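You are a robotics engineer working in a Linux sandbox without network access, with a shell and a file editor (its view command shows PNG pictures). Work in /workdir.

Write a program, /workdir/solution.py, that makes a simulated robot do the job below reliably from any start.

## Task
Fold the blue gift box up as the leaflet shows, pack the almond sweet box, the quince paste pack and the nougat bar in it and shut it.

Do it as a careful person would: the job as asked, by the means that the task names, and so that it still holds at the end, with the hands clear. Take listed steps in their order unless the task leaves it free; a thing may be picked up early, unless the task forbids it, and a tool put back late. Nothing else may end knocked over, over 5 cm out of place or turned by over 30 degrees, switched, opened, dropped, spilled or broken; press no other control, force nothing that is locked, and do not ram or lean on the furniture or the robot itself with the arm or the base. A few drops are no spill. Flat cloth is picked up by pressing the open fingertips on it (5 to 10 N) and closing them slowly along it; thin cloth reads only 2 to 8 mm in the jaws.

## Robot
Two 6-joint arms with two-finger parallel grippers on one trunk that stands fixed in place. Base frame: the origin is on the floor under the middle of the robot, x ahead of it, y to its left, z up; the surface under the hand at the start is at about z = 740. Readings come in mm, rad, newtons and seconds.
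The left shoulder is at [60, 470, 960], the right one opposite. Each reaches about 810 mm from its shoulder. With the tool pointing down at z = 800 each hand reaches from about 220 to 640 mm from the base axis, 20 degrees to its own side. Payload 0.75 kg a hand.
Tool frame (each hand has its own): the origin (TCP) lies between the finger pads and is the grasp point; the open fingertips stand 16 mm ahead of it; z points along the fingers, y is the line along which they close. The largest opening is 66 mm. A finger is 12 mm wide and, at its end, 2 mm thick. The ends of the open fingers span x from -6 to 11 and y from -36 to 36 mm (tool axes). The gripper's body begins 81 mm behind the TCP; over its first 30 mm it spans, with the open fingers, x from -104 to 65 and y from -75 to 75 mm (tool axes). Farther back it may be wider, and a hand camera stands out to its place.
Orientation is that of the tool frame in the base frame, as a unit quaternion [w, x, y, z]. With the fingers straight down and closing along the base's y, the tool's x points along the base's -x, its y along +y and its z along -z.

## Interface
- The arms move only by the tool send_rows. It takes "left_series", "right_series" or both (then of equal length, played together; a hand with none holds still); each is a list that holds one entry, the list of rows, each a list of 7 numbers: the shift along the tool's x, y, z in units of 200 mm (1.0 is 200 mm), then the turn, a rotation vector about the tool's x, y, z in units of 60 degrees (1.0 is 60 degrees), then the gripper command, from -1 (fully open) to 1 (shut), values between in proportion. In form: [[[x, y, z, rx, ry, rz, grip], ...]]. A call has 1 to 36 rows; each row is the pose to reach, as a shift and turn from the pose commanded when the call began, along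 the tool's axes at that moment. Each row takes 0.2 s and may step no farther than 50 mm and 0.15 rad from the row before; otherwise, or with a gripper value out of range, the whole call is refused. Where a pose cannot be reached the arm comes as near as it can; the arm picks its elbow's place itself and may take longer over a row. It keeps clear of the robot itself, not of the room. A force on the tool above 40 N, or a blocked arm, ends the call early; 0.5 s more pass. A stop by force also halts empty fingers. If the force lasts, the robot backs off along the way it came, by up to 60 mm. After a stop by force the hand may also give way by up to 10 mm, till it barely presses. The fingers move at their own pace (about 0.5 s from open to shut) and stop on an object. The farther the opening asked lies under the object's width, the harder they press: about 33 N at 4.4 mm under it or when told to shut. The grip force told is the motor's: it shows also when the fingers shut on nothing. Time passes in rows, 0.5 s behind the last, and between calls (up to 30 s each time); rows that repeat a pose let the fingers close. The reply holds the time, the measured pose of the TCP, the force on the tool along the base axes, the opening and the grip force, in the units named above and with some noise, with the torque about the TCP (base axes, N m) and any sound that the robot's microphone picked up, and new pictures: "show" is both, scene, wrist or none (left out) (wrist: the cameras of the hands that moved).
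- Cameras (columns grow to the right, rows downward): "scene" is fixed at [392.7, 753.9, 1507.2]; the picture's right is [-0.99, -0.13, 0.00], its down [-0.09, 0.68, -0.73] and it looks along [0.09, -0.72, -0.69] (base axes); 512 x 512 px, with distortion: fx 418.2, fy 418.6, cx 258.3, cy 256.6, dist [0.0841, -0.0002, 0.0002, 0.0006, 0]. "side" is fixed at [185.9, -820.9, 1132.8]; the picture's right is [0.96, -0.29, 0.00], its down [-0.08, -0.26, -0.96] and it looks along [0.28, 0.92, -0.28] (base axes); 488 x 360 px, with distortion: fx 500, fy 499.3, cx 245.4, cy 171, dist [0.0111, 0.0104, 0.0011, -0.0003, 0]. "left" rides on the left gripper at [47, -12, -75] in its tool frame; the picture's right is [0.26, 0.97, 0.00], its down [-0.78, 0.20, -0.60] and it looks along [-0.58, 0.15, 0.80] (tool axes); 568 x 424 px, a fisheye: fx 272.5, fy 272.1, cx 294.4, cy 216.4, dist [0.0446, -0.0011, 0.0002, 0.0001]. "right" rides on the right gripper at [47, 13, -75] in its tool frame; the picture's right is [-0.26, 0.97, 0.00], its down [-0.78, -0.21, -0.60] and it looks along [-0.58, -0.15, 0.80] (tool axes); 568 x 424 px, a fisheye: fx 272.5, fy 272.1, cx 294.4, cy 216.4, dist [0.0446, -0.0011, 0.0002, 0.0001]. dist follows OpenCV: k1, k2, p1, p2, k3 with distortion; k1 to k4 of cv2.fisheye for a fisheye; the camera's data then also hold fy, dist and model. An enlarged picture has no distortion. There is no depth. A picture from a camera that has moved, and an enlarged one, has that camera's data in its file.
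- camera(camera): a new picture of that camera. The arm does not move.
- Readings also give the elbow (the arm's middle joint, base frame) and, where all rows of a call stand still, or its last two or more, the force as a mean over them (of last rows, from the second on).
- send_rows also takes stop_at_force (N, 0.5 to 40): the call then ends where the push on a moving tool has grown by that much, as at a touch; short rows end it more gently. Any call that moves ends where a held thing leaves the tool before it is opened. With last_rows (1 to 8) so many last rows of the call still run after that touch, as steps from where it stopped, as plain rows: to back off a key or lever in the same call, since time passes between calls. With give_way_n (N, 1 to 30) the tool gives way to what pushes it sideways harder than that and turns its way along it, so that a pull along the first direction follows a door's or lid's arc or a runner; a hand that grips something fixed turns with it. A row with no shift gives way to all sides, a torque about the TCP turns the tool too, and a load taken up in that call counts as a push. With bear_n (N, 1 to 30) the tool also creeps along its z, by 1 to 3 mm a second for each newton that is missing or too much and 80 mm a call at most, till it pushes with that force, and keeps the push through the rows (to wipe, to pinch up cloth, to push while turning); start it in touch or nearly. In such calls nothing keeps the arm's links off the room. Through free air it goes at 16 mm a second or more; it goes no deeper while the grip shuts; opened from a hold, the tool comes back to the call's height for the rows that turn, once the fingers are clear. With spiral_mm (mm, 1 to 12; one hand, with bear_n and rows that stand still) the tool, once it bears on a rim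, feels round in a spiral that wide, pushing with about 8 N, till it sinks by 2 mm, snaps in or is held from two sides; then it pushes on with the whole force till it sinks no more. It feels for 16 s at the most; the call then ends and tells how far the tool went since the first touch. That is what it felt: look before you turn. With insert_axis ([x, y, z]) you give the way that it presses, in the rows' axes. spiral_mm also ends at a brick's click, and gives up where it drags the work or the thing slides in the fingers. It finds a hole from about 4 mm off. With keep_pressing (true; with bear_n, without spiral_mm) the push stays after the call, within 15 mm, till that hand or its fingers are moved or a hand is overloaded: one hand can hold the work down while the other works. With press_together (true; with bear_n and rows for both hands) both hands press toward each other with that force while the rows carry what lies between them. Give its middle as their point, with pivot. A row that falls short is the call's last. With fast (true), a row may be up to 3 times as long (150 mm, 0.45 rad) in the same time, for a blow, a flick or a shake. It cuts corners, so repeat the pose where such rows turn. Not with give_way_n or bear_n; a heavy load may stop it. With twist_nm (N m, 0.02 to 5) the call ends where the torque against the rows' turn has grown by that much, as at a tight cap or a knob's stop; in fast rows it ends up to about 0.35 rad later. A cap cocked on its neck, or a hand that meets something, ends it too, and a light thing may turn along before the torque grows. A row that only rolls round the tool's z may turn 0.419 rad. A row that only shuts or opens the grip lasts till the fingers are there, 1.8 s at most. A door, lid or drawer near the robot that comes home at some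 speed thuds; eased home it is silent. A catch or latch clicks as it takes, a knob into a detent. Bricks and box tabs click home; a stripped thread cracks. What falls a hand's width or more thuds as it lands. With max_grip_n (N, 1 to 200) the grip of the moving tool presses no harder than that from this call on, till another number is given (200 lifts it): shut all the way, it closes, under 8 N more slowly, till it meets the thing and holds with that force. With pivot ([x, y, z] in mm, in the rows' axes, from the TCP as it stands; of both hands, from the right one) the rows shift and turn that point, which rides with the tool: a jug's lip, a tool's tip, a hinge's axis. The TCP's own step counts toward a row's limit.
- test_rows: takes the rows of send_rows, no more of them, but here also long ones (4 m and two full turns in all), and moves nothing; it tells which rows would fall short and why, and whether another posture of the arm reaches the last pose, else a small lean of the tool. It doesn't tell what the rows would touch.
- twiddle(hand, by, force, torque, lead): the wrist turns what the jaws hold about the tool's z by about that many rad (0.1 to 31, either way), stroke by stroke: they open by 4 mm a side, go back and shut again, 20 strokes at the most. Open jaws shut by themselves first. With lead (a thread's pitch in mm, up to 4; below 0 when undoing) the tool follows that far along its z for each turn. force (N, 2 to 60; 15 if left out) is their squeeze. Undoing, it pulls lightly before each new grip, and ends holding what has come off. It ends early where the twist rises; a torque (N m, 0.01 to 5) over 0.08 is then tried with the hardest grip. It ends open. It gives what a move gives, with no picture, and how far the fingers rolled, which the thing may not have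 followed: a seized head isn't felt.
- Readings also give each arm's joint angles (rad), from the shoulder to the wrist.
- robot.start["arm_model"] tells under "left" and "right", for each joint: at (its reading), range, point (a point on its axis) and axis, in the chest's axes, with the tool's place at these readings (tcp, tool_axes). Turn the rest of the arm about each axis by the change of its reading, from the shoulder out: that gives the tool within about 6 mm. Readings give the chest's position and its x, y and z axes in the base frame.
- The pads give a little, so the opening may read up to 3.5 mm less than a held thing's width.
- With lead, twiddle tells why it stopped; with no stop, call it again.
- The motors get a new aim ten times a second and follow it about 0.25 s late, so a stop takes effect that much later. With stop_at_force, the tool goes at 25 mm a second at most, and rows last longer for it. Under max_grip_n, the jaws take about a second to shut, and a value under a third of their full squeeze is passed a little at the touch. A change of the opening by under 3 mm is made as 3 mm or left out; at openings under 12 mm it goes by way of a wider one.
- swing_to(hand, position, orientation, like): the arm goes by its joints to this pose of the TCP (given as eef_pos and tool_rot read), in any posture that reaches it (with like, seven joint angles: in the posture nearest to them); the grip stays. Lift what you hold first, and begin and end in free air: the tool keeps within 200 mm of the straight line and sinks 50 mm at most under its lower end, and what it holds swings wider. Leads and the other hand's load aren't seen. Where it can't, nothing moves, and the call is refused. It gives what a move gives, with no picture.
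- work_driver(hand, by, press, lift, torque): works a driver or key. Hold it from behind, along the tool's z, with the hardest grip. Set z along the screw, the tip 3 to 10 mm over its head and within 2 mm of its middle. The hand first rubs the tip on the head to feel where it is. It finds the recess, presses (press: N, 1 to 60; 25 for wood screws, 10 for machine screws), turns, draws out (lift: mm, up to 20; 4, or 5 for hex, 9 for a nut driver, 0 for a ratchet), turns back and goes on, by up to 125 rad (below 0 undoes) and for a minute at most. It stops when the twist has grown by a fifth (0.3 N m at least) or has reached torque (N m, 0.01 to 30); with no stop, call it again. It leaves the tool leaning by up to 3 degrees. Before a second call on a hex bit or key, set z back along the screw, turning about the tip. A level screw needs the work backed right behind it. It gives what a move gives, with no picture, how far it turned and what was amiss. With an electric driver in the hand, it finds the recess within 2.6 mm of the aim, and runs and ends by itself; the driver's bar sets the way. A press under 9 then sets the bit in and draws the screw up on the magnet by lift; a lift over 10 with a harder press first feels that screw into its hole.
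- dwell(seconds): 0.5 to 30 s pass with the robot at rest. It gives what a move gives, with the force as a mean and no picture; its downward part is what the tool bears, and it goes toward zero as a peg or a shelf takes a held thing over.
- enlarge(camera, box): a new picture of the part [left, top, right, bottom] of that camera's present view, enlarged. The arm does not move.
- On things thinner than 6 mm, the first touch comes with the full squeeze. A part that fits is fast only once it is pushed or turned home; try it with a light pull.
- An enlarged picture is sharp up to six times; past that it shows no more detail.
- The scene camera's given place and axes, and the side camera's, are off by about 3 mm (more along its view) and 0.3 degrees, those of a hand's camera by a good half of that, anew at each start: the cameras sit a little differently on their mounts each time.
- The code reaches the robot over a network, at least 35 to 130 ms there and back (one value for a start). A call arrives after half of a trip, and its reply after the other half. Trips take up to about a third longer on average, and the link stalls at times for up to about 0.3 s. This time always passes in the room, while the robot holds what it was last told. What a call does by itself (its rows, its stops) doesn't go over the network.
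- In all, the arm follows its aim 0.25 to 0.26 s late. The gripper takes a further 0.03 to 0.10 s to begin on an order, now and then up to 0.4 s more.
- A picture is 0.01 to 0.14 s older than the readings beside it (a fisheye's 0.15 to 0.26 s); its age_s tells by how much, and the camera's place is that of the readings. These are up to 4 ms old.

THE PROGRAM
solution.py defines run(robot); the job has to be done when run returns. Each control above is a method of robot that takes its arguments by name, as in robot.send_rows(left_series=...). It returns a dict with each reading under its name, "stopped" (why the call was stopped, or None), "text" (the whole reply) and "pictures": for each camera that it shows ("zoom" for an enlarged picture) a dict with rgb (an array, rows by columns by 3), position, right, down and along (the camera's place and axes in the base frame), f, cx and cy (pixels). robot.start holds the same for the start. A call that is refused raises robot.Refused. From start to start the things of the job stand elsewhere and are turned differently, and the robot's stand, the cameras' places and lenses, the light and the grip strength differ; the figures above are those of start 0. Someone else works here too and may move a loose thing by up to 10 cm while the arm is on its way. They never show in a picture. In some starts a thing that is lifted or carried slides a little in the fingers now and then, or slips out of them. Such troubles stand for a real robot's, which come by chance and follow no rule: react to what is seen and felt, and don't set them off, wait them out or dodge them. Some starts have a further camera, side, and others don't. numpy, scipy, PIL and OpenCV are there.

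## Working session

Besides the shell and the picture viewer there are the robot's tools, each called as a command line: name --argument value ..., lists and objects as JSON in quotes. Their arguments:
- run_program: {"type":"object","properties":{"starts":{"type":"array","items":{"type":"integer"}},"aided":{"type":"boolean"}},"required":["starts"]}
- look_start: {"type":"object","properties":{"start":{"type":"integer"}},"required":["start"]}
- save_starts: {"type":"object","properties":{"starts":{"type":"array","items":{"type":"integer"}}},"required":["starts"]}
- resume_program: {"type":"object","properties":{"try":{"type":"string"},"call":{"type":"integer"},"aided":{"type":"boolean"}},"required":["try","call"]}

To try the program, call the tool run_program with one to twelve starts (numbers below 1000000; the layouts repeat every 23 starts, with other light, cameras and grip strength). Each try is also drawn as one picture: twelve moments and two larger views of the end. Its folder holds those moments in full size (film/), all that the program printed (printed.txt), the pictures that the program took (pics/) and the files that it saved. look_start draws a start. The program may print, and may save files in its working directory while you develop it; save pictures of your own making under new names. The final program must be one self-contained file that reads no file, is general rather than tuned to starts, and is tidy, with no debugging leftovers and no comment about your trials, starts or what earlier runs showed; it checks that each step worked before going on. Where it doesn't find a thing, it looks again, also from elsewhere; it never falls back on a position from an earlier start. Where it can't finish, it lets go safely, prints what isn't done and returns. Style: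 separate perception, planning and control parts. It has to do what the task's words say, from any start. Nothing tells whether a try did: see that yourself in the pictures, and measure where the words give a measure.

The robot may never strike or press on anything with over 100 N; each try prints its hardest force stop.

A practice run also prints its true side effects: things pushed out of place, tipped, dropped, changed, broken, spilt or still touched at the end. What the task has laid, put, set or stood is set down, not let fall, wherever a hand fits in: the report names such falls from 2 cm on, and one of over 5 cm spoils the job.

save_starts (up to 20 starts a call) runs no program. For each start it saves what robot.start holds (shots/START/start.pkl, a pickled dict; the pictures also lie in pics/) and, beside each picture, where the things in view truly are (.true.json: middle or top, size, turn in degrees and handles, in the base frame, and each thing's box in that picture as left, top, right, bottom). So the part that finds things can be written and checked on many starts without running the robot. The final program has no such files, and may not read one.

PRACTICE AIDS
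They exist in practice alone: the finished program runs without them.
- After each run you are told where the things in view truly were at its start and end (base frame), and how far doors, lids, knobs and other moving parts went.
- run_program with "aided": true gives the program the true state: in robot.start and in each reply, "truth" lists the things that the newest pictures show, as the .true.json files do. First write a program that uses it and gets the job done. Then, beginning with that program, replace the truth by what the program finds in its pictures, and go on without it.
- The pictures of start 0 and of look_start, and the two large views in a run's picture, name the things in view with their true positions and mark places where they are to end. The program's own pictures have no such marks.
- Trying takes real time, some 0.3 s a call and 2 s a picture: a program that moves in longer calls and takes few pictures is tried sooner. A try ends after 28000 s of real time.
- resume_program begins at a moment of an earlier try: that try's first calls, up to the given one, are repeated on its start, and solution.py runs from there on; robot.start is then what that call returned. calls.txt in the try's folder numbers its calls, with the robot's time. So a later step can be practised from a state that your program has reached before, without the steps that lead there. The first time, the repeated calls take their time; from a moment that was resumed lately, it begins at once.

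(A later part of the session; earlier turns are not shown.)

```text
truly, parts that move: blue gift box right inner wall turns from 90 (shut) to 0 (open) degrees: 0 at the start, 0 to 110 on the way, 89 at the end; blue gift box right wall top turns from 90 (shut) to 0 (open) degrees: 0 at the start, -1.9 to 94.9 on the way, 90.3 at the end; blue gift box right outer wall turns from 90 (shut) to 0 (open) degrees: -0 at the start, -0.2 to 90.5 on the way, 89.6 at the end; blue gift box back wall turns from 90 (shut) to 0 (open) degrees: -0 at the start, -0.7 to 161.5 on the way, 91.2 at the end; blue gift box right back ear turns from 90 (shut) to 0 (open) degrees: 0 at the start, -75.5 to 147.8 on the way, 89.5 at the end; blue gift box front wall turns from 90 (shut) to 0 (open) degrees: 0 at the start, 0 to 153.2 on the way, 89.2 at the end; blue gift box right front ear turns from 90 (shut) to 0 (open) degrees: -0 at the start, -52.7 to 143.2 on the way, 89.5 at the end; blue gift box right lid wing turns from 90 (shut) to 0 (open) degrees: 0 at the start, -0.8 to 158.6 on the way, 94.5 at the end
The box is folded, packed and shut.

start 117: the program ran to its end; ended at 1634 s after 755 calls; force stops 0; side effects: none; picture: runs/076_start117/film.png
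truly, at the start (base frame, mm): blue gift box middle [387.0, 148.0, 741.0], turned -126.0 degrees; almond sweet box middle [348.0, -175.0, 761.0], turned 18.0 degrees; blue gift box inside top [390.0, 146.0, 743.0], turned -126.0 degrees; quince paste pack middle [371.0, -259.0, 761.0], turned 9.0 degrees; nougat bar middle [393.0, -336.0, 762.0], turned 19.0 degrees; blue gift box right outer wall middle [317.0, 51.0, 741.0], turned to -0.0 degrees (shut 90.0, open 0.0); blue gift box right wall top middle [297.0, 22.0, 741.0], turned to 0.0 degrees (shut 90.0, open 0.0); blue gift box right front ear middle [252.0, 109.0, 741.0], turned to -0.0 degrees (shut 90.0, open 0.0); blue gift box right back ear middle [393.0, 8.0, 741.0], turned to 0.0 degrees (shut 90.0, open 0.0); blue gift box front wall middle [315.0, 199.0, 741.0], turned to 0.0 degrees (shut 90.0, open 0.0); blue gift box right inner wall middle [277.0, -6.0, 741.0], turned to 0.0 degrees (shut 90.0, open 0.0); blue gift box back wall middle [458.0, 97.0, 741.0], turned to -0.0 degrees (shut 90.0, open 0.0); sweets board middle [370.0, -254.0, 746.0], turned 15.0 degrees; blue gift box right lid wing middle [471.0, -35.0, 741.0], turned to 0.0 degrees (shut 90.0, open 0.0); blue gift box lid middle [529.0, 47.0, 741.0], turned to -0.0 degrees (shut 90.0, open 0.0); blue gift box left outer wall middle [456.0, 246.0, 741.0], turned to -0.0 degrees (shut 90.0, open 0.0)
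truly, at the end (base frame, mm): blue gift box middle [321.0, 110.0, 741.0], turned -101.0 degrees; almond sweet box middle [314.0, 70.0, 752.0], turned 168.0 degrees; blue gift box inside top [325.0, 109.0, 743.0], turned -101.0 degrees; quince paste pack middle [335.0, 153.0, 752.0], turned 168.0 degrees; nougat bar middle [325.0, 111.0, 753.0], turned 168.0 degrees; blue gift box left wall top middle [338.0, 193.0, 804.0], turned to 92.5 degrees (shut 90.0, open 0.0); sweets board middle [370.0, -254.0, 746.0], turned 15.0 degrees; blue gift box left front ear middle [306.0, 199.0, 772.0], turned to 89.5 degrees (shut 90.0, open 0.0); blue gift box left outer wall middle [338.0, 196.0, 773.0], turned to 89.6 degrees (shut 90.0, open 0.0); blue gift box left lid wing middle [337.0, 183.0, 779.0], turned to 94.6 degrees (shut 90.0, open 0.0); blue gift box left inner wall middle [337.0, 189.0, 773.0], turned to 86.9 degrees (shut 90.0, open 0.0); blue gift box left back ear middle [368.0, 187.0, 771.0], turned to 89.5 degrees (shut 90.0, open 0.0); blue gift box lid middle [321.0, 109.0, 802.0], turned to 91.2 degrees (shut 90.0, open 0.0); blue gift box front wall middle [265.0, 121.0, 773.0], turned to 89.4 degrees (shut 90.0, open 0.0); blue gift box tuck flap middle [268.0, 120.0, 772.0], turned to 88.3 degrees (shut 90.0, open 0.0); blue gift box back wall middle [376.0, 99.0, 773.0], turned to 91.0 degrees (shut 90.0, open 0.0)
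truly, parts that move: blue gift box right outer wall turns from 90 (shut) to 0 (open) degrees: -0 at the start, -0.2 to 90.5 on the way, 89.6 at the end; blue gift box right wall top turns from 90 (shut) to 0 (open) degrees: 0 at the start, -1.9 to 94.6 on the way, 91.2 at the end; blue gift box right front ear turns from 90 (shut) to 0 (open) degrees: -0 at the start, -70.3 to 145.3 on the way, 89.5 at the end; blue gift box right back ear turns from 90 (shut) to 0 (open) degrees: 0 at the start, -76.1 to 149.4 on the way, 89.5 at the end; blue gift box front wall turns from 90 (shut) to 0 (open) degrees: 0 at the start, 0 to 158.6 on the way, 89.4 at the end; blue gift box right inner wall turns from 90 (shut) to 0 (open) degrees: 0 at the start, 0 to 111.8 on the way, 88.2 at the end; blue gift box back wall turns from 90 (shut) to 0 (open) degrees: -0 at the start, -0.1 to 161.7 on the way, 91 at the end; blue gift box right lid wing turns from 90 (shut) to 0 (open) degrees: 0 at the start, -1.3 to 161 on the way, 95.1 at the end
The box is folded, packed and shut.
```

```bash
cd /workdir; ls runs/076_start110 runs/076_start110/pics | head -20; ls runs/076_start110/pics | grep png | tail -32 | tr '\n' ' '; echo; ls runs/076_start107/pics | grep png | tail -40 | tr '\n' ' '; cat runs/076_start110/pics/$(ls runs/076_start110/pics | grep json | tail -1); tail -5 runs/076_start107/calls.txt
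```

```text
runs/076_start110:
calls.txt
film
film.png
pics
printed.txt
solution.py

runs/076_start110/pics:
000_left.json
000_left.png
000_right.json
000_right.png
000_scene.json
000_scene.png
000_side.json
000_side.png
005_left.json
005_left.png
009_left.json
649_right.png 652_right.png 660_left.png 663_left.png 667_right.png 670_right.png 673_right.png 676_right.png 680_right.png 688_left.png 691_left.png 695_right.png 698_right.png 701_right.png 704_right.png 707_right.png 715_left.png 718_left.png 723_right.png 726_right.png 729_right.png 732_right.png 735_right.png 743_left.png 746_left.png 750_right.png 753_right.png 756_right.png 759_right.png 763_right.png 771_left.png 774_left.png 
667_right.png 670_right.png 677_right.png 679_right.png 690_left.png 693_left.png 697_right.png 708_left.png 711_left.png 714_left.png 742_left.png 745_left.png 748_left.png 767_left.png 770_left.png 774_right.png 790_left.png 793_left.png 802_right.png 812_left.png 815_left.png 819_right.png 845_left.png 848_left.png 859_left.png 862_left.png 869_left.png 875_left.png 878_left.png 891_left.png 894_left.png 898_right.png 918_left.png 921_left.png 925_right.png 944_left.png 947_left.png 951_right.png 971_left.png 974_left.png {"position": [265.2, 272.7, 1059.9], "right": [-0.2844, 0.7585, -0.5864], "down": [0.7718, 0.5439, 0.3292], "along": [0.5687, -0.3588, -0.7402], "f": 272.5, "cx": 294.4, "cy": 216.4, "fy": 272.1, "dist": [0.0446, -0.0011, 0.0002, 0.0001], "model": "fisheye", "age_s": 0.222}906 1998.0 s send_rows
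907 1999.2 s send_rows
908 2000.9 s send_rows
909 2002.1 s send_rows
910 2004.7 s send_rows
```

View /workdir/runs/076_start107/film.png

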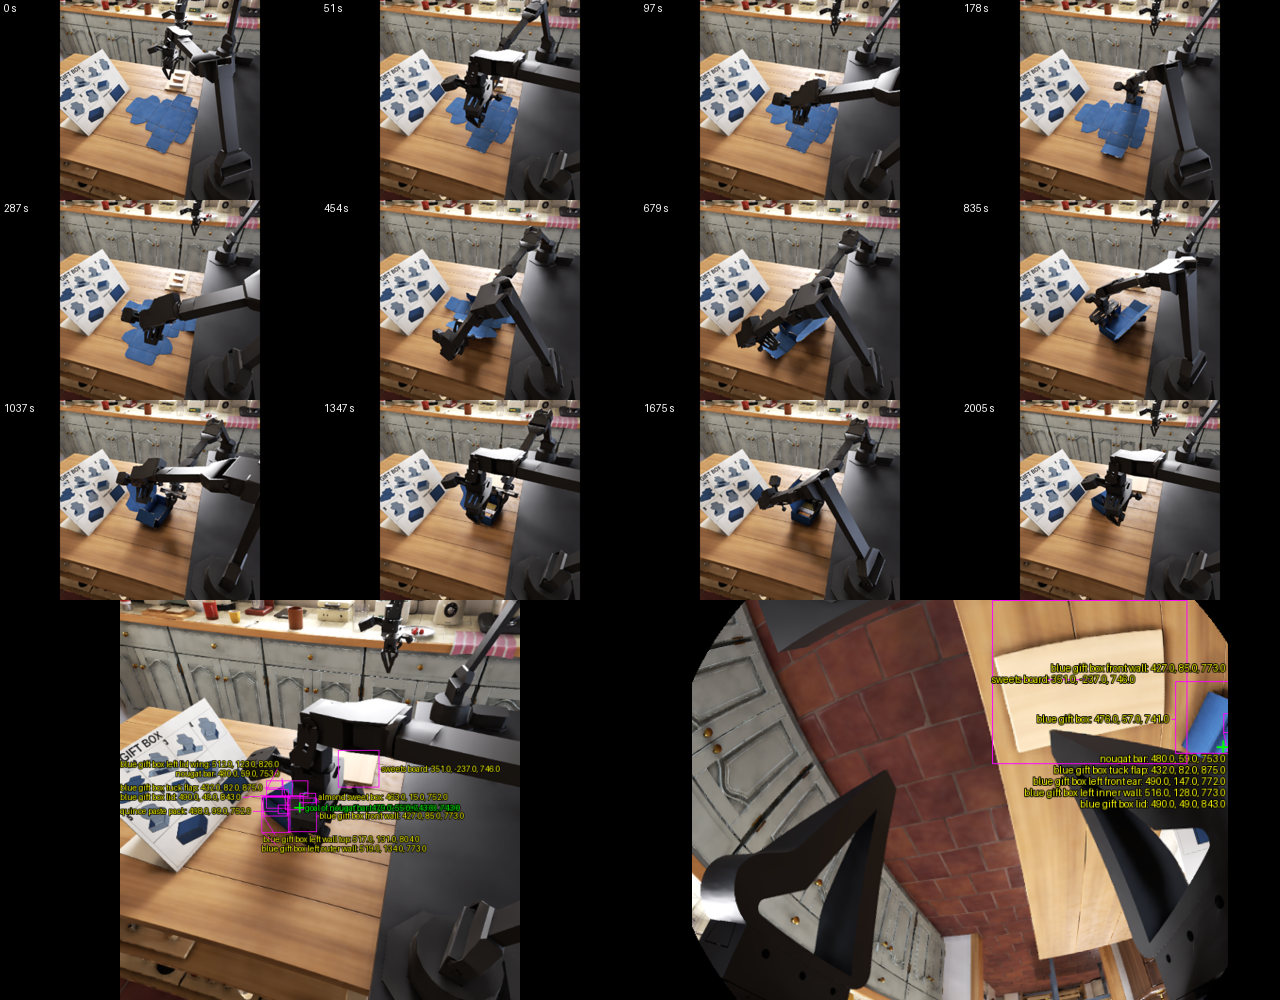

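```bash
cd /workdir; wc -l src/*.py solution.py; cmp solution.py runs/076_start110/solution.py && echo same; cat src/job.py
```

```text
   311 src/arm.py
   137 src/dev.py
   212 src/geo.py
   120 src/item.py
   576 src/job.py
   389 src/plan.py
   179 src/see.py
   184 src/track.py
   216 src/work.py
  2188 solution.py
  4512 total
same


# ---------------------------------------------------------------- control: the single steps
SETTING_TIME = 10.0  # for which a crease is held overbent, so that it keeps more of the bend


class Steps(Hands):
    """Each step notes the angles that it is going to leave as soon as it is at the panel."""

    def survey(self):
        """Finds the blank, and calibrates both hands on it. Returns whether all views agree."""
        views = []
        for arm in (self.left, self.right):
            self.park(arm.other)
            found = 0
            for index in range(len(SURVEY[arm.name])):
                self.fly(arm, survey_view(arm.name, index, self.box))
                picture = arm.look()
                seen, weight, share = fit_blank(picture, spot_blank(picture)[0])
                if share > 0.6:
                    views.append((picture, seen, weight))
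                    found += 1
                    if len(views) == 1:
                        self.box = levelled(picture.pose @ seen)
            if found < 4:
                return False
        self.park(self.right)
        self.box, misfits = calibrate({"left": self.left, "right": self.right}, views)
        self.stations = stations_for(self.box)
        note("views", len(views), np.array(misfits), self.box[:2, 3], yaw_of(self.box))
        return np.sort(misfits)[-2] < 7

    def pry(self, name):
        """Lifts a flat panel's edge: one fingertip stands on the crease, the other presses on the
        cut edge, and the hand tilts."""
        arm, wide = self.left, min(FULL_GAP, PRYING[name][1] + 5)

        def pose(angle, gap):
            return self.box @ prying(name, wide, angle, gap)

        self.approach(arm, raised(pose(-2.3, wide), 60), raised(pose(-2.3, wide), 8), wide)
        self.angles[name] = 21
        arm.settle()
        push = arm.bear(pose(-2.3, wide), 25)
        arm.move(pose(-2.3, wide - 4.5), gap=0, push=-push * EZ, stay=6, max_grip_n=9)
        tilt = -2.3
        while arm.gap > wide - 3.5 and tilt < 0.5:  # The outer finger sticks on the table.
            tilt += 0.7
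            arm.move(pose(tilt, wide - 4.5), push=-push * EZ, stay=4)
        gap = arm.gap
        for start, stop, step, more in ((tilt, 15, 4, 2), (15, 53, 6, 4), (53, 22, 6, -2)):
            arm.move([pose(a, gap) for a in sweep(start, stop, step=step)], push=-(push + more) * EZ)
        arm.move([pose(22, FULL_GAP)] * 2, gap=FULL_GAP, push=[-push / 2 * EZ, -3 * EZ], max_grip_n=200)
        self.lift_off(arm)

    def raise_front(self):
        arm, at = self.right, self.box @ crease("front", {}, 30)

        def through(force, *keys):
            way = sweep(*keys)
            arm.move([at @ lifting(*key, flip=-1) for key in way], step=9, gap=way[:, 3],
                     push=[at[:3, :3] @ turn(-EY, a)[:3, :3] @ [0, 0, force] for a in way[:, 1]])

        self.hold_down(self.left, pressing([38, 0, CARD], 25, 0, 90))
        start = at @ lifting(68, 4, 30, flip=-1)
        self.approach(arm, raised(start, 10), start, FULL_GAP)
        self.angles.update({"front": 90, "left front ear": -40, "right front ear": -40})
        arm.settle()
        through(0, (68, 4, 30, 66), (51, 5, 34, 66))
        through(2, (51, 5, 34, 66), (48, 45, 42, 66), (48, 100, 42, 40), (48, 136, 45, 26))
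        through(9, (48, 136, 45, 26), (48, 152, 45, 26))
        self.link.wait(1.5 * SETTING_TIME)
        through(0, (48, 148, 45, 26), (50, 75, 42, 40), (90, 70, 42, 40))
        self.park(arm)

    def take_lid(self):
        """Slips a finger under the tuck flap, and on under the lid."""
        arm, gap = self.left, 56
        at = self.box @ crease("tuck", {}, 0)
        self.approach(arm, raised(at @ lifting(66, 4, 50, gap), 10), at @ lifting(66, 4, 50, gap), gap)
        arm.settle()
        arm.move(at @ lifting(42, 5, 50, gap), step=5)
        arm.move(self.box @ under_tuck(15, 22, gap), step=8)
        arm.move([self.box @ under_tuck(tuck, 76, gap) for tuck in (15, 0)], step=8)
        arm.move([self.box @ lid_grip(12, 25) @ frame(pos=[0, 1.5 - g / 2, 0]) for g in (42, 28, 14, 3)],
                 gap=[42, 28, 14, 0], stay=3)
        if not 1 < arm.gap < 6:
            raise Mishap("the jaws have not shut on the lid")

    def raise_back(self):
        """Stands the back wall up by the lid."""
        arm, out = self.left, self.box[:3, 0]

        def through(*keys):
            """Keys are (back wall's angle, lid's slope, pull along the lid, push across the wall, push down)."""
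            way = sweep(*keys)
            arm.move([self.box @ lid_grip(b, s) for b, s in way[:, :2]], step=10,
                     push=[pull * (cd(s) * out + sd(s) * EZ) + push * (cd(b) * EZ - sd(b) * out) - down * EZ
                           for b, s, pull, push, down in way])

        keys = [(12, 25, 0, 0, 0), (35, 35, 3, 1.5, 0), (55, 35, 3, 2, 0), (60, 22, 2, 2, 0), (88, 42, 0, 2.5, 5),
                (102, 56, 0, 1.5, 8)]
        self.hold_down(self.right, pressing([10, 25, CARD], 28, 145, 0))
        back, slope = self.angles["back"], self.angles["back"] + self.angles["lid"]
        if slope < 20 and back < 20:
            self.take_lid()
        else:
            self.approach(arm, self.box @ lid_grip(back, slope, 185), self.box @ lid_grip(back, slope), 50)
            arm.jaws(0, rows=4)
            keys = [(back, slope, 0, 0, 0)] + [key for key in keys if key[0] > min(back, 100)]
        self.angles.update({"back": 90, "lid": -28, "tuck": 11, "left back ear": -40, "right back ear": -40})
        through(*keys)
        self.let_go()
        through(keys[-1], (112, 68, 0, 0.5, 8), (135, 90, 0, 0, 6))
        through((135, 90, 0, 0, 6), (150, 103, 0, 0, 18))
        self.link.wait(1.5 * SETTING_TIME)
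        through((150, 103, 0, 0, 4), (125, 97, 0, 0, 1), (88, 62, 0, 0, 1))
        arm.jaws(30)
        arm.move(self.box @ lid_grip(88, 62, 185), step=20)

    def hold_for(self, side):
        """The right hand holds the box while the left one builds that side."""
        if side == "right":
            self.hold_down(self.right, pressing([-10, 64, CARD], 38, 92, 25))
        else:
            self.hold_front(self.right, 25, 12)

    def fold_ear(self, side, wall, to=148):
        arm, name, wall_angle = self.left, f"{side} {wall} ear", np.clip(self.angles[wall], 80, 88)

        def pose(angle):
            return self.box @ behind_ear(side, wall, wall_angle, angle)[0]

        self.hold_for(side)
        stops = (-62, 10, 45, 90, to)
        self.approach(arm, drawn_back(pose(stops[0]), 100), pose(stops[0]), behind_ear(side, wall, 90, stops[0])[1])
        self.angles[name] = 88
        for way in (sweep(a, b, step=10) for a, b in zip(stops, stops[1:])):
            arm.move([pose(a) for a in way], gap=[behind_ear(side, wall, 90, a)[1] for a in way], step=9)
        self.link.wait(SETTING_TIME)
        # Kept low, the thick part of the finger would drag the other ear open.
        rise = 28 if side == "left" and min(self.angles[f"left {end} ear"] for end in ("front", "back")) > 45 else 0
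        way = [raised(pose(a), rise) for a in sweep(to, 105, step=15)]
        way = [raised(pose(to - 4), rise * 0.8), *way, frame(pos=SIDE[side] * 20 * self.box[:3, 1]) @ way[-1]]
        arm.move(way, step=15)
        self.lift_off(arm, 60)

    def expect_flap(self, side, outer, rim, inner):
        self.angles.update({f"{side} outer": outer, f"{side} rim": rim, f"{side} inner": inner})

    def lift_flap(self, side):
        """Bends the outer wall up from under the inner one, so that the flap stays off the table."""
        arm = self.left

        def through(*keys, step=7, speed=12):
            way = sweep(*keys, step=step)
            arm.move([self.box @ under_flap(side, *key) for key in way], gap=way[:, 5], step=speed)

        self.hold_for(side)
        start = [self.box @ astride(side, x, z, 45, 66) for x, z in ((142, 15), (138, 4), (113, 4))]
        self.approach(arm, start[0], start[1], FULL_GAP)
        self.expect_flap(side, 40, 5, 26)
        arm.settle()
        arm.move(start[2], step=6)
        through((0, 0, 15, 20, 45, 66), (30, 8, 28, 20, 45, 66))
        through((30, 8, 28, 20, 45, 66), (60, 15, 35, 22, 40, 66), (90, 22, 42, 24, 30, 50))
        through((90, 22, 42, 24, 30, 50), (35, 5, 25, 22, 45, 66), (25, 0, 10, -15, 45, 66), step=12, speed=20)

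    def crease_rim(self, side):
        """Pushes the flap upright by the corner between rim and inner wall, and presses the rim down.

        Without this, the inner wall's crease takes nearly the whole turn and the tabs stay too high.
        """
        arm = self.left

        def pose(*key):
            return self.box @ butting(side, *key)

        self.hold_for(side)
        self.approach(arm, pose(100, 42, 60), pose(75, 38, 60), 0)
        self.expect_flap(side, 52, 48, 26)
        arm.move([pose(*key) for key in sweep((75, 38, 60), (48, 46, 60), (30, 61, 58), (10, 70.5, 56))], step=10)
        arm.settle()
        keys = [(1.2, 72.8, 50), (-0.5, 72.8, 42), (-2.3, 71.8, 32), (-4, 69.2, 18), (-4.5, 65.5, 0)]
        arm.move([pose(*key) for key in keys], step=3,
                 push=[force * pose(*key)[:3, 2] for key, force in zip(keys, (4, 10, 15, 17, 17))])
        self.link.wait(SETTING_TIME / 2)
        arm.move([arm.goal, pose(0, 75, 0), pose(25, 85, 10), pose(70, 90, 30)], step=15)

    def straddle(self, side, *keys, step=4):
        way = sweep(*keys, step=step)
        self.left.move([self.box @ astride(side, *key) for key in way], gap=way[:, 3], step=10)

    def roll_flap(self, side):
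        """One finger stands the outer wall up, the other turns the inner wall down into the box."""
        self.hold_for(side)
        self.fly(self.left, self.box @ astride(side, 100, 25, 65, 66), gap=FULL_GAP)
        self.expect_flap(side, 90, 85, 95)
        self.straddle(side, (100, 25, 65, 66), (58, 37, 65, 66), (16, 43, 65, 66), (4, 50, 40, 58), (2.5, 55, 15, 54),
                      (2.5, 53, 0, 50), step=6)
        self.straddle(side, (2.5, 53, 0, 50), (2.5, 54, 0, 24), (2.5, 44, 0, 22), (2.5, 38, 0, 24), (2.5, 17, 0, 35))
        self.draw_tabs_in(side)

    def pinch_wall(self, side):
        """Takes a side wall again whose tabs have not found their slots."""
        self.hold_for(side)
        self.fly(self.left, self.box @ astride(side, 12, 78, 0, 44), gap=44)
        self.straddle(side, (12, 78, 0, 44), (12, 30, 0, 44), (2.5, 17, 0, 35), step=8)
        self.draw_tabs_in(side)

    def draw_tabs_in(self, side):
        """The jaws close low and without pressing down, lest the tabs jam on the floor. Then they
        slide down the wall in a light pinch, which draws the tabs into their slots."""
        arm = self.left
        self.straddle(side, (2.5, 17, 0, 35), (3.5, 18, -3, 24), (4.5, 20, -5, 14))
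        arm.move(self.box @ astride(side, 2.5, 20, -2, 10), gap=0, stay=5, max_grip_n=9)
        note("   pinch", arm.gap)
        if arm.gap > 3.4 * CARD:
            arm.move(arm.goal, stay=5, max_grip_n=200)
            note("   hard", arm.gap)
        arm.move([self.box @ astride(side, 2.5, z, -2, 10) for z in (17, 10)], push=[-12 * EZ, -16 * EZ], step=3,
                 stay=1, max_grip_n=9)
        note("   down", apply(inv(self.box) @ arm.pose, TIP * EZ), arm.force, arm.gap, arm.squeeze)
        arm.move([self.box @ astride(side, x, z, 0, 26) for x, z in [(10, 14)] * 3 + [(10, 78), (45, 120)]], gap=26,
                 max_grip_n=200)

    def press_rim(self, side):
        """Presses the tabs home."""
        arm = self.left
        over, on = (self.box @ butting(side, -3.5, z, -8, 180) for z in (78, 65))
        self.hold_for(side)
        self.fly(arm, over, gap=0)
        arm.settle(1)
        arm.bear(on, 26)
        arm.move([on, raised(over, 6)])

    def start_wing(self, arm):
        """Bends a wing part of the way in the jaws: a mere push would only swing the lid."""
        lid, name = self.angles["lid"], f"{arm.name} wing"
        now = (lid, self.angles[name])
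        self.take(arm, wing_grip(arm.name, *now), gap=60)
        self.angles.update({"lid": -22, name: 52})
        arm.move([self.box @ wing_grip(arm.name, *key) for key in sweep(now, (-18, now[1] + 15), (-16, 96))])
        self.link.wait(SETTING_TIME / 2)
        arm.move([self.box @ wing_grip(arm.name, *key) for key in sweep((-16, 96), (-22, 52))])
        self.release(arm, 55)

    def fold_wing(self, arm, to):
        """One finger turns the wing forwards while the other goes behind the lid; they pinch it."""
        lid, name, pinch = self.angles["lid"], f"{arm.name} wing", 4.5 + 42 * sd(to)

        def through(*keys, step=7):
            way = sweep(*keys, step=step)
            arm.move([self.box @ behind_wing(arm.name, *key) for key in way], gap=way[:, 4], step=12)

        start = (lid - 3, min(self.angles[name] - 28, 50), 36, 0, 60)
        pose = self.box @ behind_wing(arm.name, *start)
        self.approach(arm, drawn_back(pose, 40), pose, 50)
        self.angles[name] = 88
        through(start, (lid, 60, 35, 0, 66), (lid, 90, 34, 0, 66))
        through((lid, 90, 34, 0, 66), (lid, 125, 38, 0, 50))
        through((lid, 125, 38, 0, 50), (lid + 2, 145, 42, 0, 34), (lid + 4, to, 42, 0, pinch))
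        self.link.wait(SETTING_TIME)
        through((lid + 4, to, 42, 0, pinch), (lid - 2, 130, 38, 0, 48), (-31, 100, 37, 0, 62), (-31, 80, 38, 0, 66),
                (-31, 60, 50, 0, 66), step=10)
        arm.move(drawn_back(arm.goal, 50))

    def fold_tuck(self):
        arm, now = self.left, (self.angles["lid"], self.angles["tuck"])
        self.hold_front(self.right)
        self.take(arm, tuck_grip(*now), gap=FULL_GAP)
        self.angles.update(lid=-22, tuck=48)
        arm.move([self.box @ tuck_grip(*key) for key in sweep(now, (-22, 104))])
        arm.move([self.box @ tuck_grip(*key) for key in sweep((-22, 104), (-22, 52), step=10)])
        self.release(arm, 60)

    def lead_lid(self, pose, *keys, **options):
        """Keys are the arguments of pose, and the push along the lid towards its crease."""
        way = sweep(*keys, step=5)
        self.left.move([self.box @ pose(*key[:-1]) for key in way], gap=way[:, -2], step=10,
                       push=[key[-1] * self.box[:3, :3] @ [sd(key[0]), 0, -cd(key[0])] for key in way], **options)

    def pinch_tuck(self):
        """Bends the tuck, and takes the corner between it and the lid in the jaws.

        The push on the tuck slides the box unless the lid is nearly upright, or the other hand stops it.
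        Returns the lid's angle, and how far back the box may have slid.
        """
        lid, tuck = self.angles["lid"], self.angles["tuck"]
        at = np.clip(lid + 8, 14, 40)
        lean = at - 31
        start = (lid - 4, tuck - 14, np.interp(lid, [-34, -18, 10, 55], [19, -2, -14, 0]), 60, 0)
        bent = (np.interp(lid, [-28, 0, 48], [-14, 14, 46]), max(68, tuck), np.interp(lid, [10, 55], [-10, 8]), 60, 2)
        square, acute = (np.clip(lid + 3, at - 9, at + 2), 85, lean + 3, 60, 3), (at - 2, 105, lean + 3, 48, 4)
        if lid > 10:
            self.approach(self.right, drawn_back(self.box @ backstop(), 70), self.box @ backstop(), 0)
            self.holder = self.right
        pose = self.box @ on_tuck(*start[:-1])
        self.approach(self.left, raised(pose, 30), pose, 60)
        self.angles.update(lid=90, tuck=90)
        self.lead_lid(on_tuck, start, bent, square, acute)
        self.lead_lid(on_tuck, acute, (at, 117, lean, 40, 4.5), stay=3, max_grip_n=10)
        if self.holder is None:
            return at, 12
        self.right.move(drawn_back(self.right.goal, 70))
        self.holder = None
        return at, 0

    def lead_tuck_in(self):
        """Turns the pinched corner down till the tuck is in the box; pinched harder if it lands on the wall."""
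        at, slid = self.pinch_tuck()
        self.lead_lid(on_lid, (at, at - 31, slid, 37, 4.5), (45, 14, slid, 37, 2))
        for gap in (37, 32):
            way = [(45, 14, slid, gap, 2), (58, 27, slid, gap, 1), (72, 37, slid, gap, 0)]
            self.lead_lid(on_lid, *way)
            if (self.left.pose - self.left.goal)[2, 3] < 9:
                if self.left.squeeze < 0.6:
                    raise Mishap("the tuck flap has slipped out of the jaws")
                self.lead_lid(on_lid, way[-1], (77, 22, slid, 46, 0), max_grip_n=200)
                self.lead_lid(on_lid, (77, 22, slid, 46, 0), (78, 12, slid, 66, 0), (78, 8, 0, 66, 0))
                return
            self.lead_lid(on_lid, *way[::-1])
        raise Mishap("the lid catches on something")

    def shut_lid(self):
        arm = self.left
        self.make_room(arm)
        if self.angles["lid"] < 68:
            self.lead_tuck_in()
        else:
            self.fly(arm, self.box @ on_lid(60, 8, 0, 66), gap=FULL_GAP)
            self.angles.update(lid=90, tuck=90)
        self.lead_lid(on_lid, (78, 8, 0, 66, 0), (93, 3, 0, 66, 0))
        arm.move(arm.goal, push=-6 * EZ)
        self.link.wait(SETTING_TIME)
        arm.move(raised(arm.goal, 50))
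        self.park(self.right)

    def inspect(self, name, place):
        """An item's pose from a close look at a place, or None if it is not near there."""
        arm, size = self.right, ITEMS[name].size
        best, guesses = (None, 0), [raised(place, TABLE_Z + height - place[2, 3]) for height in (BOARD_HEIGHT, 0)]
        for pose in item_views(arm.chain, place, size, box_points(self.box, self.angles))[:3]:
            self.fly(arm, pose, gap=size[1] + 18)
            best = max(best, locate_item(arm.look(), name, guesses, 110), key=lambda found: found[1])
            if best[1] > 0.8:
                break
        return best[0]

    def find(self, name):
        """Where an item lies, on the board or on the table."""
        for x, y in SEARCH:
            self.fly(self.right, search_view(x, y), gap=FULL_GAP)
            picture = self.right.look()
            score, place = max((spot_item(picture, name, raised(on_table(x, y, 0), height), 200)
                                for height in (BOARD_HEIGHT, 0)), key=lambda found: found[0])
            note("   far", name[0], "%.2f" % score)
            place = self.inspect(name, place) if score > 0.41 and not lies_in(self.box, place) else None
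            if place is not None:
                return place
        raise Mishap(f"the {name} is not to be seen")

    def pick(self, name, place):
        """Grips an item and lifts it. Returns the hand's pose for putting it back."""
        arm, size = self.right, ITEMS[name].size
        grip = picking(arm.chain, place, size)
        self.fly(arm, drawn_back(grip, 60), then=[drawn_back(grip, 24)])
        found, _ = locate_item(arm.look(), name, [place], 20)
        if found is None:
            arm.move(drawn_back(grip, 60))
            found = self.inspect(name, place)
            self.fly(arm, drawn_back(grip, 60))
        if found is None or np.linalg.norm((found - place)[:3, 3]) > 8:
            raise Mishap(f"the {name} has been moved")
        grip = found @ inv(place) @ grip
        arm.move(grip, step=12)
        arm.settle()
        arm.jaws(0, rows=7, max_grip_n=6.5)
        if not self.holds(name):
            raise Mishap(f"the jaws have not shut on the {name}")
        self.contents[name] = frame(pos=[0, PACKED[name][0], CARD])
        arm.move(raised(grip, 60), carrying=True)
        return grip

    def holds(self, name):
        return abs(self.right.gap - ITEMS[name].size[1] + 1) < 6

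    def find_in_hand(self, name, held, over):
        """How the item lies in the fingers. The hand is over the box."""
        arm = self.right
        for up, tilt in ((0, 0), (25, 18), (25, -18)):
            if tilt:
                arm.move(raised(over, up) @ turn(EX, tilt), carrying=True)
            picture = arm.look()
            guesses = [picture.tool @ turn(EY, angle, 12 * EZ) @ held for angle in (0, 12, -12, 24, -24)]
            pose, _ = locate_item(picture, name, guesses, 25, (0, 180), tilting=8)
            if pose is not None and self.holds(name):
                self.glance(arm, [apply(pose, item_corners(name, 4))])
                return inv(picture.tool) @ pose
        raise Mishap(f"the {name} has slipped")

    def put_in(self, name):
        """Sets the held item down in the box, allowing for the way it lies in the fingers."""
        arm, size = self.right, ITEMS[name].size
        held = inv(item_grip(size))
        over = raised(self.box @ setting_down(name, held, self.contents), 72)
        self.fly(arm, raised(over, 28), then=[over], carrying=True)
        held = self.find_in_hand(name, held, over)
        goal = self.box @ setting_down(name, held, self.contents)
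        arm.move(raised(goal, 66), carrying=True)
        arm.move(raised(goal, 20), step=15, carrying=True)
        arm.settle(1)
        arm.move(goal, step=7, stay=1)
        arm.jaws(size[1] + 5, max_grip_n=200)
        arm.move([drawn_back(goal, 25), raised(drawn_back(goal, 25), 45)], step=15)

    def put_back(self, name, grip):
        arm = self.right
        arm.move(raised(arm.goal, max(0, 130 - arm.height)))
        self.fly(arm, raised(grip, 90), then=[raised(grip, 20)])
        arm.move(raised(grip, 2), step=7, stay=1)
        arm.jaws(ITEMS[name].size[1] + 18, max_grip_n=200)

    def pack(self, name):
        self.make_room(self.right)
        grip = self.pick(name, self.find(name))
        try:
            self.put_in(name)
        except Mishap:
            if self.holds(name) and self.right.asked_gap == 0:
                self.put_back(name, grip)
            raise
        self.park(self.right)

    def is_packed(self, name):
        """Whether the last look showed a lifted item in the box."""
        if self.contents.pop(name, None) is not None:
            area, place = max((spot_lump(picture, self.box, self.packed_bodies()) for picture in self.pictures),
                              key=lambda found: found[0])
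            note("   lump", area, place[:2, 3])
            if area > 900:
                self.contents[name] = place
        return name in self.contents


# ---------------------------------------------------------------- the job
TRIES = 5


class Job(Steps):
    def attempt(self, what, station, step, done, tries=TRIES):
        """Does a step at a station, and looks; again if it is not done."""
        near = 12
        for _ in range(tries):
            if done():
                return
            try:
                self.bring(station, near)
                near = 12
                step()
                self.look()
            except Mishap as mishap:
                print(f"Trying to {what}: {mishap}")
                near = 2 if isinstance(mishap, OutOfReach) else 12
                self.recover()
        if not done():
            raise Trouble(f"could not {what}")

    def bend(self, name, least, station, step):
        self.attempt(f"fold the panel '{name}'", station, step, lambda: self.angles[name] > least)

    def find_blank(self):
        if not any(self.survey() for _ in range(TRIES)):
            raise Trouble("the flat box is not to be seen")
        self.look()

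    def lift_edges(self):
        for name, station in (("left inner", "flaps"), ("right inner", "flaps"), ("front", "ends"), ("tuck", "ends")):
            self.bend(name, 11, station, lambda: self.pry(name))

    def raise_walls(self):
        self.bend("front", 85, "ends", self.raise_front)
        self.bend("back", 84, "back", self.raise_back)

    def start_side(self, side):
        """Folds both ears in, and lifts the flap past them. An ear that stands open is in the flap's way."""
        history = [None]

        def next_step():
            ears = {wall: self.angles[f"{side} {wall} ear"] for wall in ("back", "front")}
            wanting = [wall for wall in ears if ears[wall] < (76 if history.count(wall) < 2 else 66)]
            if history[-1] == "flap" and not wanting and min(ears.values()) < 82:
                wanting = [min(ears, key=ears.get)]
            if wanting:
                self.fold_ear(side, wanting[0])
            else:
                self.lift_flap(side)
            history.append(wanting[0] if wanting else "flap")

        self.attempt(f"fold the {side} ears and outer wall", side, next_step,
                     lambda: "flap" in history and self.angles[f"{side} outer"] > 25, 3 * TRIES)

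    def build_side(self, side):
        outer, rim, inner = (f"{side} {part}" for part in ("outer", "rim", "inner"))
        clicks, history = self.link.clicks, [None]

        def curl():
            return self.angles[rim] + self.angles[inner]

        def rolled_in():
            return self.angles[outer] > 78 and curl() > 155

        def next_step():
            if self.link.clicks > clicks and history[-1] != self.press_rim:
                step = self.press_rim
            elif rolled_in():
                step = self.press_rim if history[-1] == self.pinch_wall else self.pinch_wall
            elif history[-1] == self.crease_rim and curl() > (66 if history.count(self.crease_rim) < 2 else 50):
                step = self.roll_flap
            else:
                step = self.crease_rim
            step(side)
            history.append(step)

        self.start_side(side)
        self.attempt(f"roll the {side} inner wall in till its tabs click", side, next_step,
                     lambda: history[-1] == self.press_rim and self.link.clicks > clicks and rolled_in(), 3 * TRIES)
        built = dict.fromkeys((outer, rim, inner, f"{side} front ear", f"{side} back ear", "front", "back"), 90.0)
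        self.locked.update(built)
        self.angles.update(built)
        self.seen.update(built)

    def pack_items(self):
        for name in ITEMS:
            self.attempt(f"pack the {name}", "packing", lambda: self.pack(name), lambda: self.is_packed(name))

    def fold_lid_flaps(self):
        def wing(arm):
            name = f"{arm.name} wing"
            self.hold_front(arm.other)
            if self.angles[name] < 35:
                self.start_wing(arm)
            self.fold_wing(arm, 159 if self.seen[name] < 65 else 161)
            if arm is self.right:
                self.park(arm)

        self.bend("right wing", 87, "lid", lambda: wing(self.right))
        self.bend("tuck", 35, "lid", self.fold_tuck)
        self.bend("left wing", 87, "lid", lambda: wing(self.left))

    def shut(self):
        self.bend("lid", 84, "lid", self.shut_lid)

    def stages(self):
        return [("find the flat box", self.find_blank),
                ("lift the edges of its flaps", self.lift_edges),
                ("raise its front and back walls", self.raise_walls),
                ("build its right side", lambda: self.build_side("right")),
                ("build its left side", lambda: self.build_side("left")),
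                ("pack the sweets", self.pack_items),
                ("fold the lid's wings and tuck flap", self.fold_lid_flaps),
                ("shut the lid", self.shut)]


def run(robot):
    job = Job(robot)
    stages = job.stages()
    for index, (_, stage) in enumerate(stages):
        try:
            stage()
        except Exception as trouble:  # Whatever has gone wrong, the hands have to let go.
            job.give_up()
            print(f"Stopped: {trouble}. Not done: {', '.join(what for what, _ in stages[index:])}.")
            return
    job.clear_hands()
    print("The box is folded, packed and shut.")
```

```bash
cd /workdir; cat runs/076_start107/printed.txt; cat runs/076_start110/printed.txt; tail -n 80 runs/076_start107/calls.txt | cut -c1-220
```

```text
Trying to fold the panel 'lid': the box seems to have been moved
Trying to fold the panel 'lid': the tuck flap has slipped out of the jaws
Trying to fold the panel 'lid': the tuck flap has slipped out of the jaws
Trying to fold the panel 'lid': the tuck flap has slipped out of the jaws
Trying to fold the panel 'lid': the tuck flap has slipped out of the jaws
Stopped: could not fold the panel 'lid'. Not done: shut the lid.
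Trying to pack the nougat bar: the nougat bar has been moved
Trying to pack the nougat bar: the nougat bar has been moved
Trying to pack the nougat bar: the nougat bar has been moved
Trying to pack the nougat bar: the nougat bar has been moved
Trying to pack the nougat bar: the nougat bar has been moved
Stopped: could not pack the nougat bar. Not done: pack the sweets, fold the lid's wings and tuck flap, shut the lid.
831 1826.3 s camera
832 1827.4 s send_rows
833 1832.0 s send_rows
834 1832.8 s send_rows
835 1836.4 s send_rows
836 1838.2 s send_rows
837 1839.3 s send_rows
838 1840.3 s send_rows
839 1842.1 s send_rows
840 1843.5 s send_rows
841 1844.6 s send_rows
842 1846.4 s send_rows
843 1847.8 s send_rows
844 1849.0 s send_rows
845 1850.5 s send_rows
846 1857.2 s send_rows
847 1858.0 s send_rows
848 1862.6 s send_rows
849 1863.7 s dwell
850 1863.7 s camera
851 1867.3 s send_rows
852 1868.3 s dwell
853 1868.4 s camera
854 1882.1 s send_rows
855 1883.3 s send_rows
856 1884.4 s dwell
857 1884.4 s camera
858 1885.5 s send_rows
859 1890.5 s send_rows
860 1891.2 s send_rows
861 1894.8 s send_rows
862 1896.6 s send_rows
863 1897.8 s send_rows
864 1898.8 s send_rows
865 1900.5 s send_rows
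866 1901.9 s send_rows
867 1903.1 s send_rows
868 1904.9 s send_rows
869 1906.2 s send_rows
870 1907.4 s send_rows
871 1909.0 s send_rows
872 1915.7 s send_rows
873 1916.4 s send_rows
874 1922.0 s send_rows
875 1923.1 s dwell
876 1923.1 s camera
877 1926.6 s send_rows
878 1927.7 s dwell
879 1927.8 s camera
880 1941.8 s send_rows
881 1943.2 s send_rows
882 1944.3 s dwell
883 1944.3 s camera
884 1945.3 s send_rows
885 1951.2 s send_rows
886 1951.9 s send_rows
887 1955.5 s send_rows
888 1957.3 s send_rows
889 1958.2 s send_rows
890 1959.2 s send_rows
891 1961.2 s send_rows
892 1962.6 s send_rows
893 1963.8 s send_rows
894 1965.5 s send_rows
895 1966.9 s send_rows
896 1968.1 s send_rows
897 1969.7 s send_rows
898 1976.3 s send_rows
899 1977.3 s send_rows
900 1984.0 s send_rows
901 1985.0 s dwell
902 1985.1 s camera
903 1988.5 s send_rows
904 1989.5 s dwell
905 1989.6 s camera
906 1998.0 s send_rows
907 1999.2 s send_rows
908 2000.9 s send_rows
909 2002.1 s send_rows
910 2004.7 s send_rows
```

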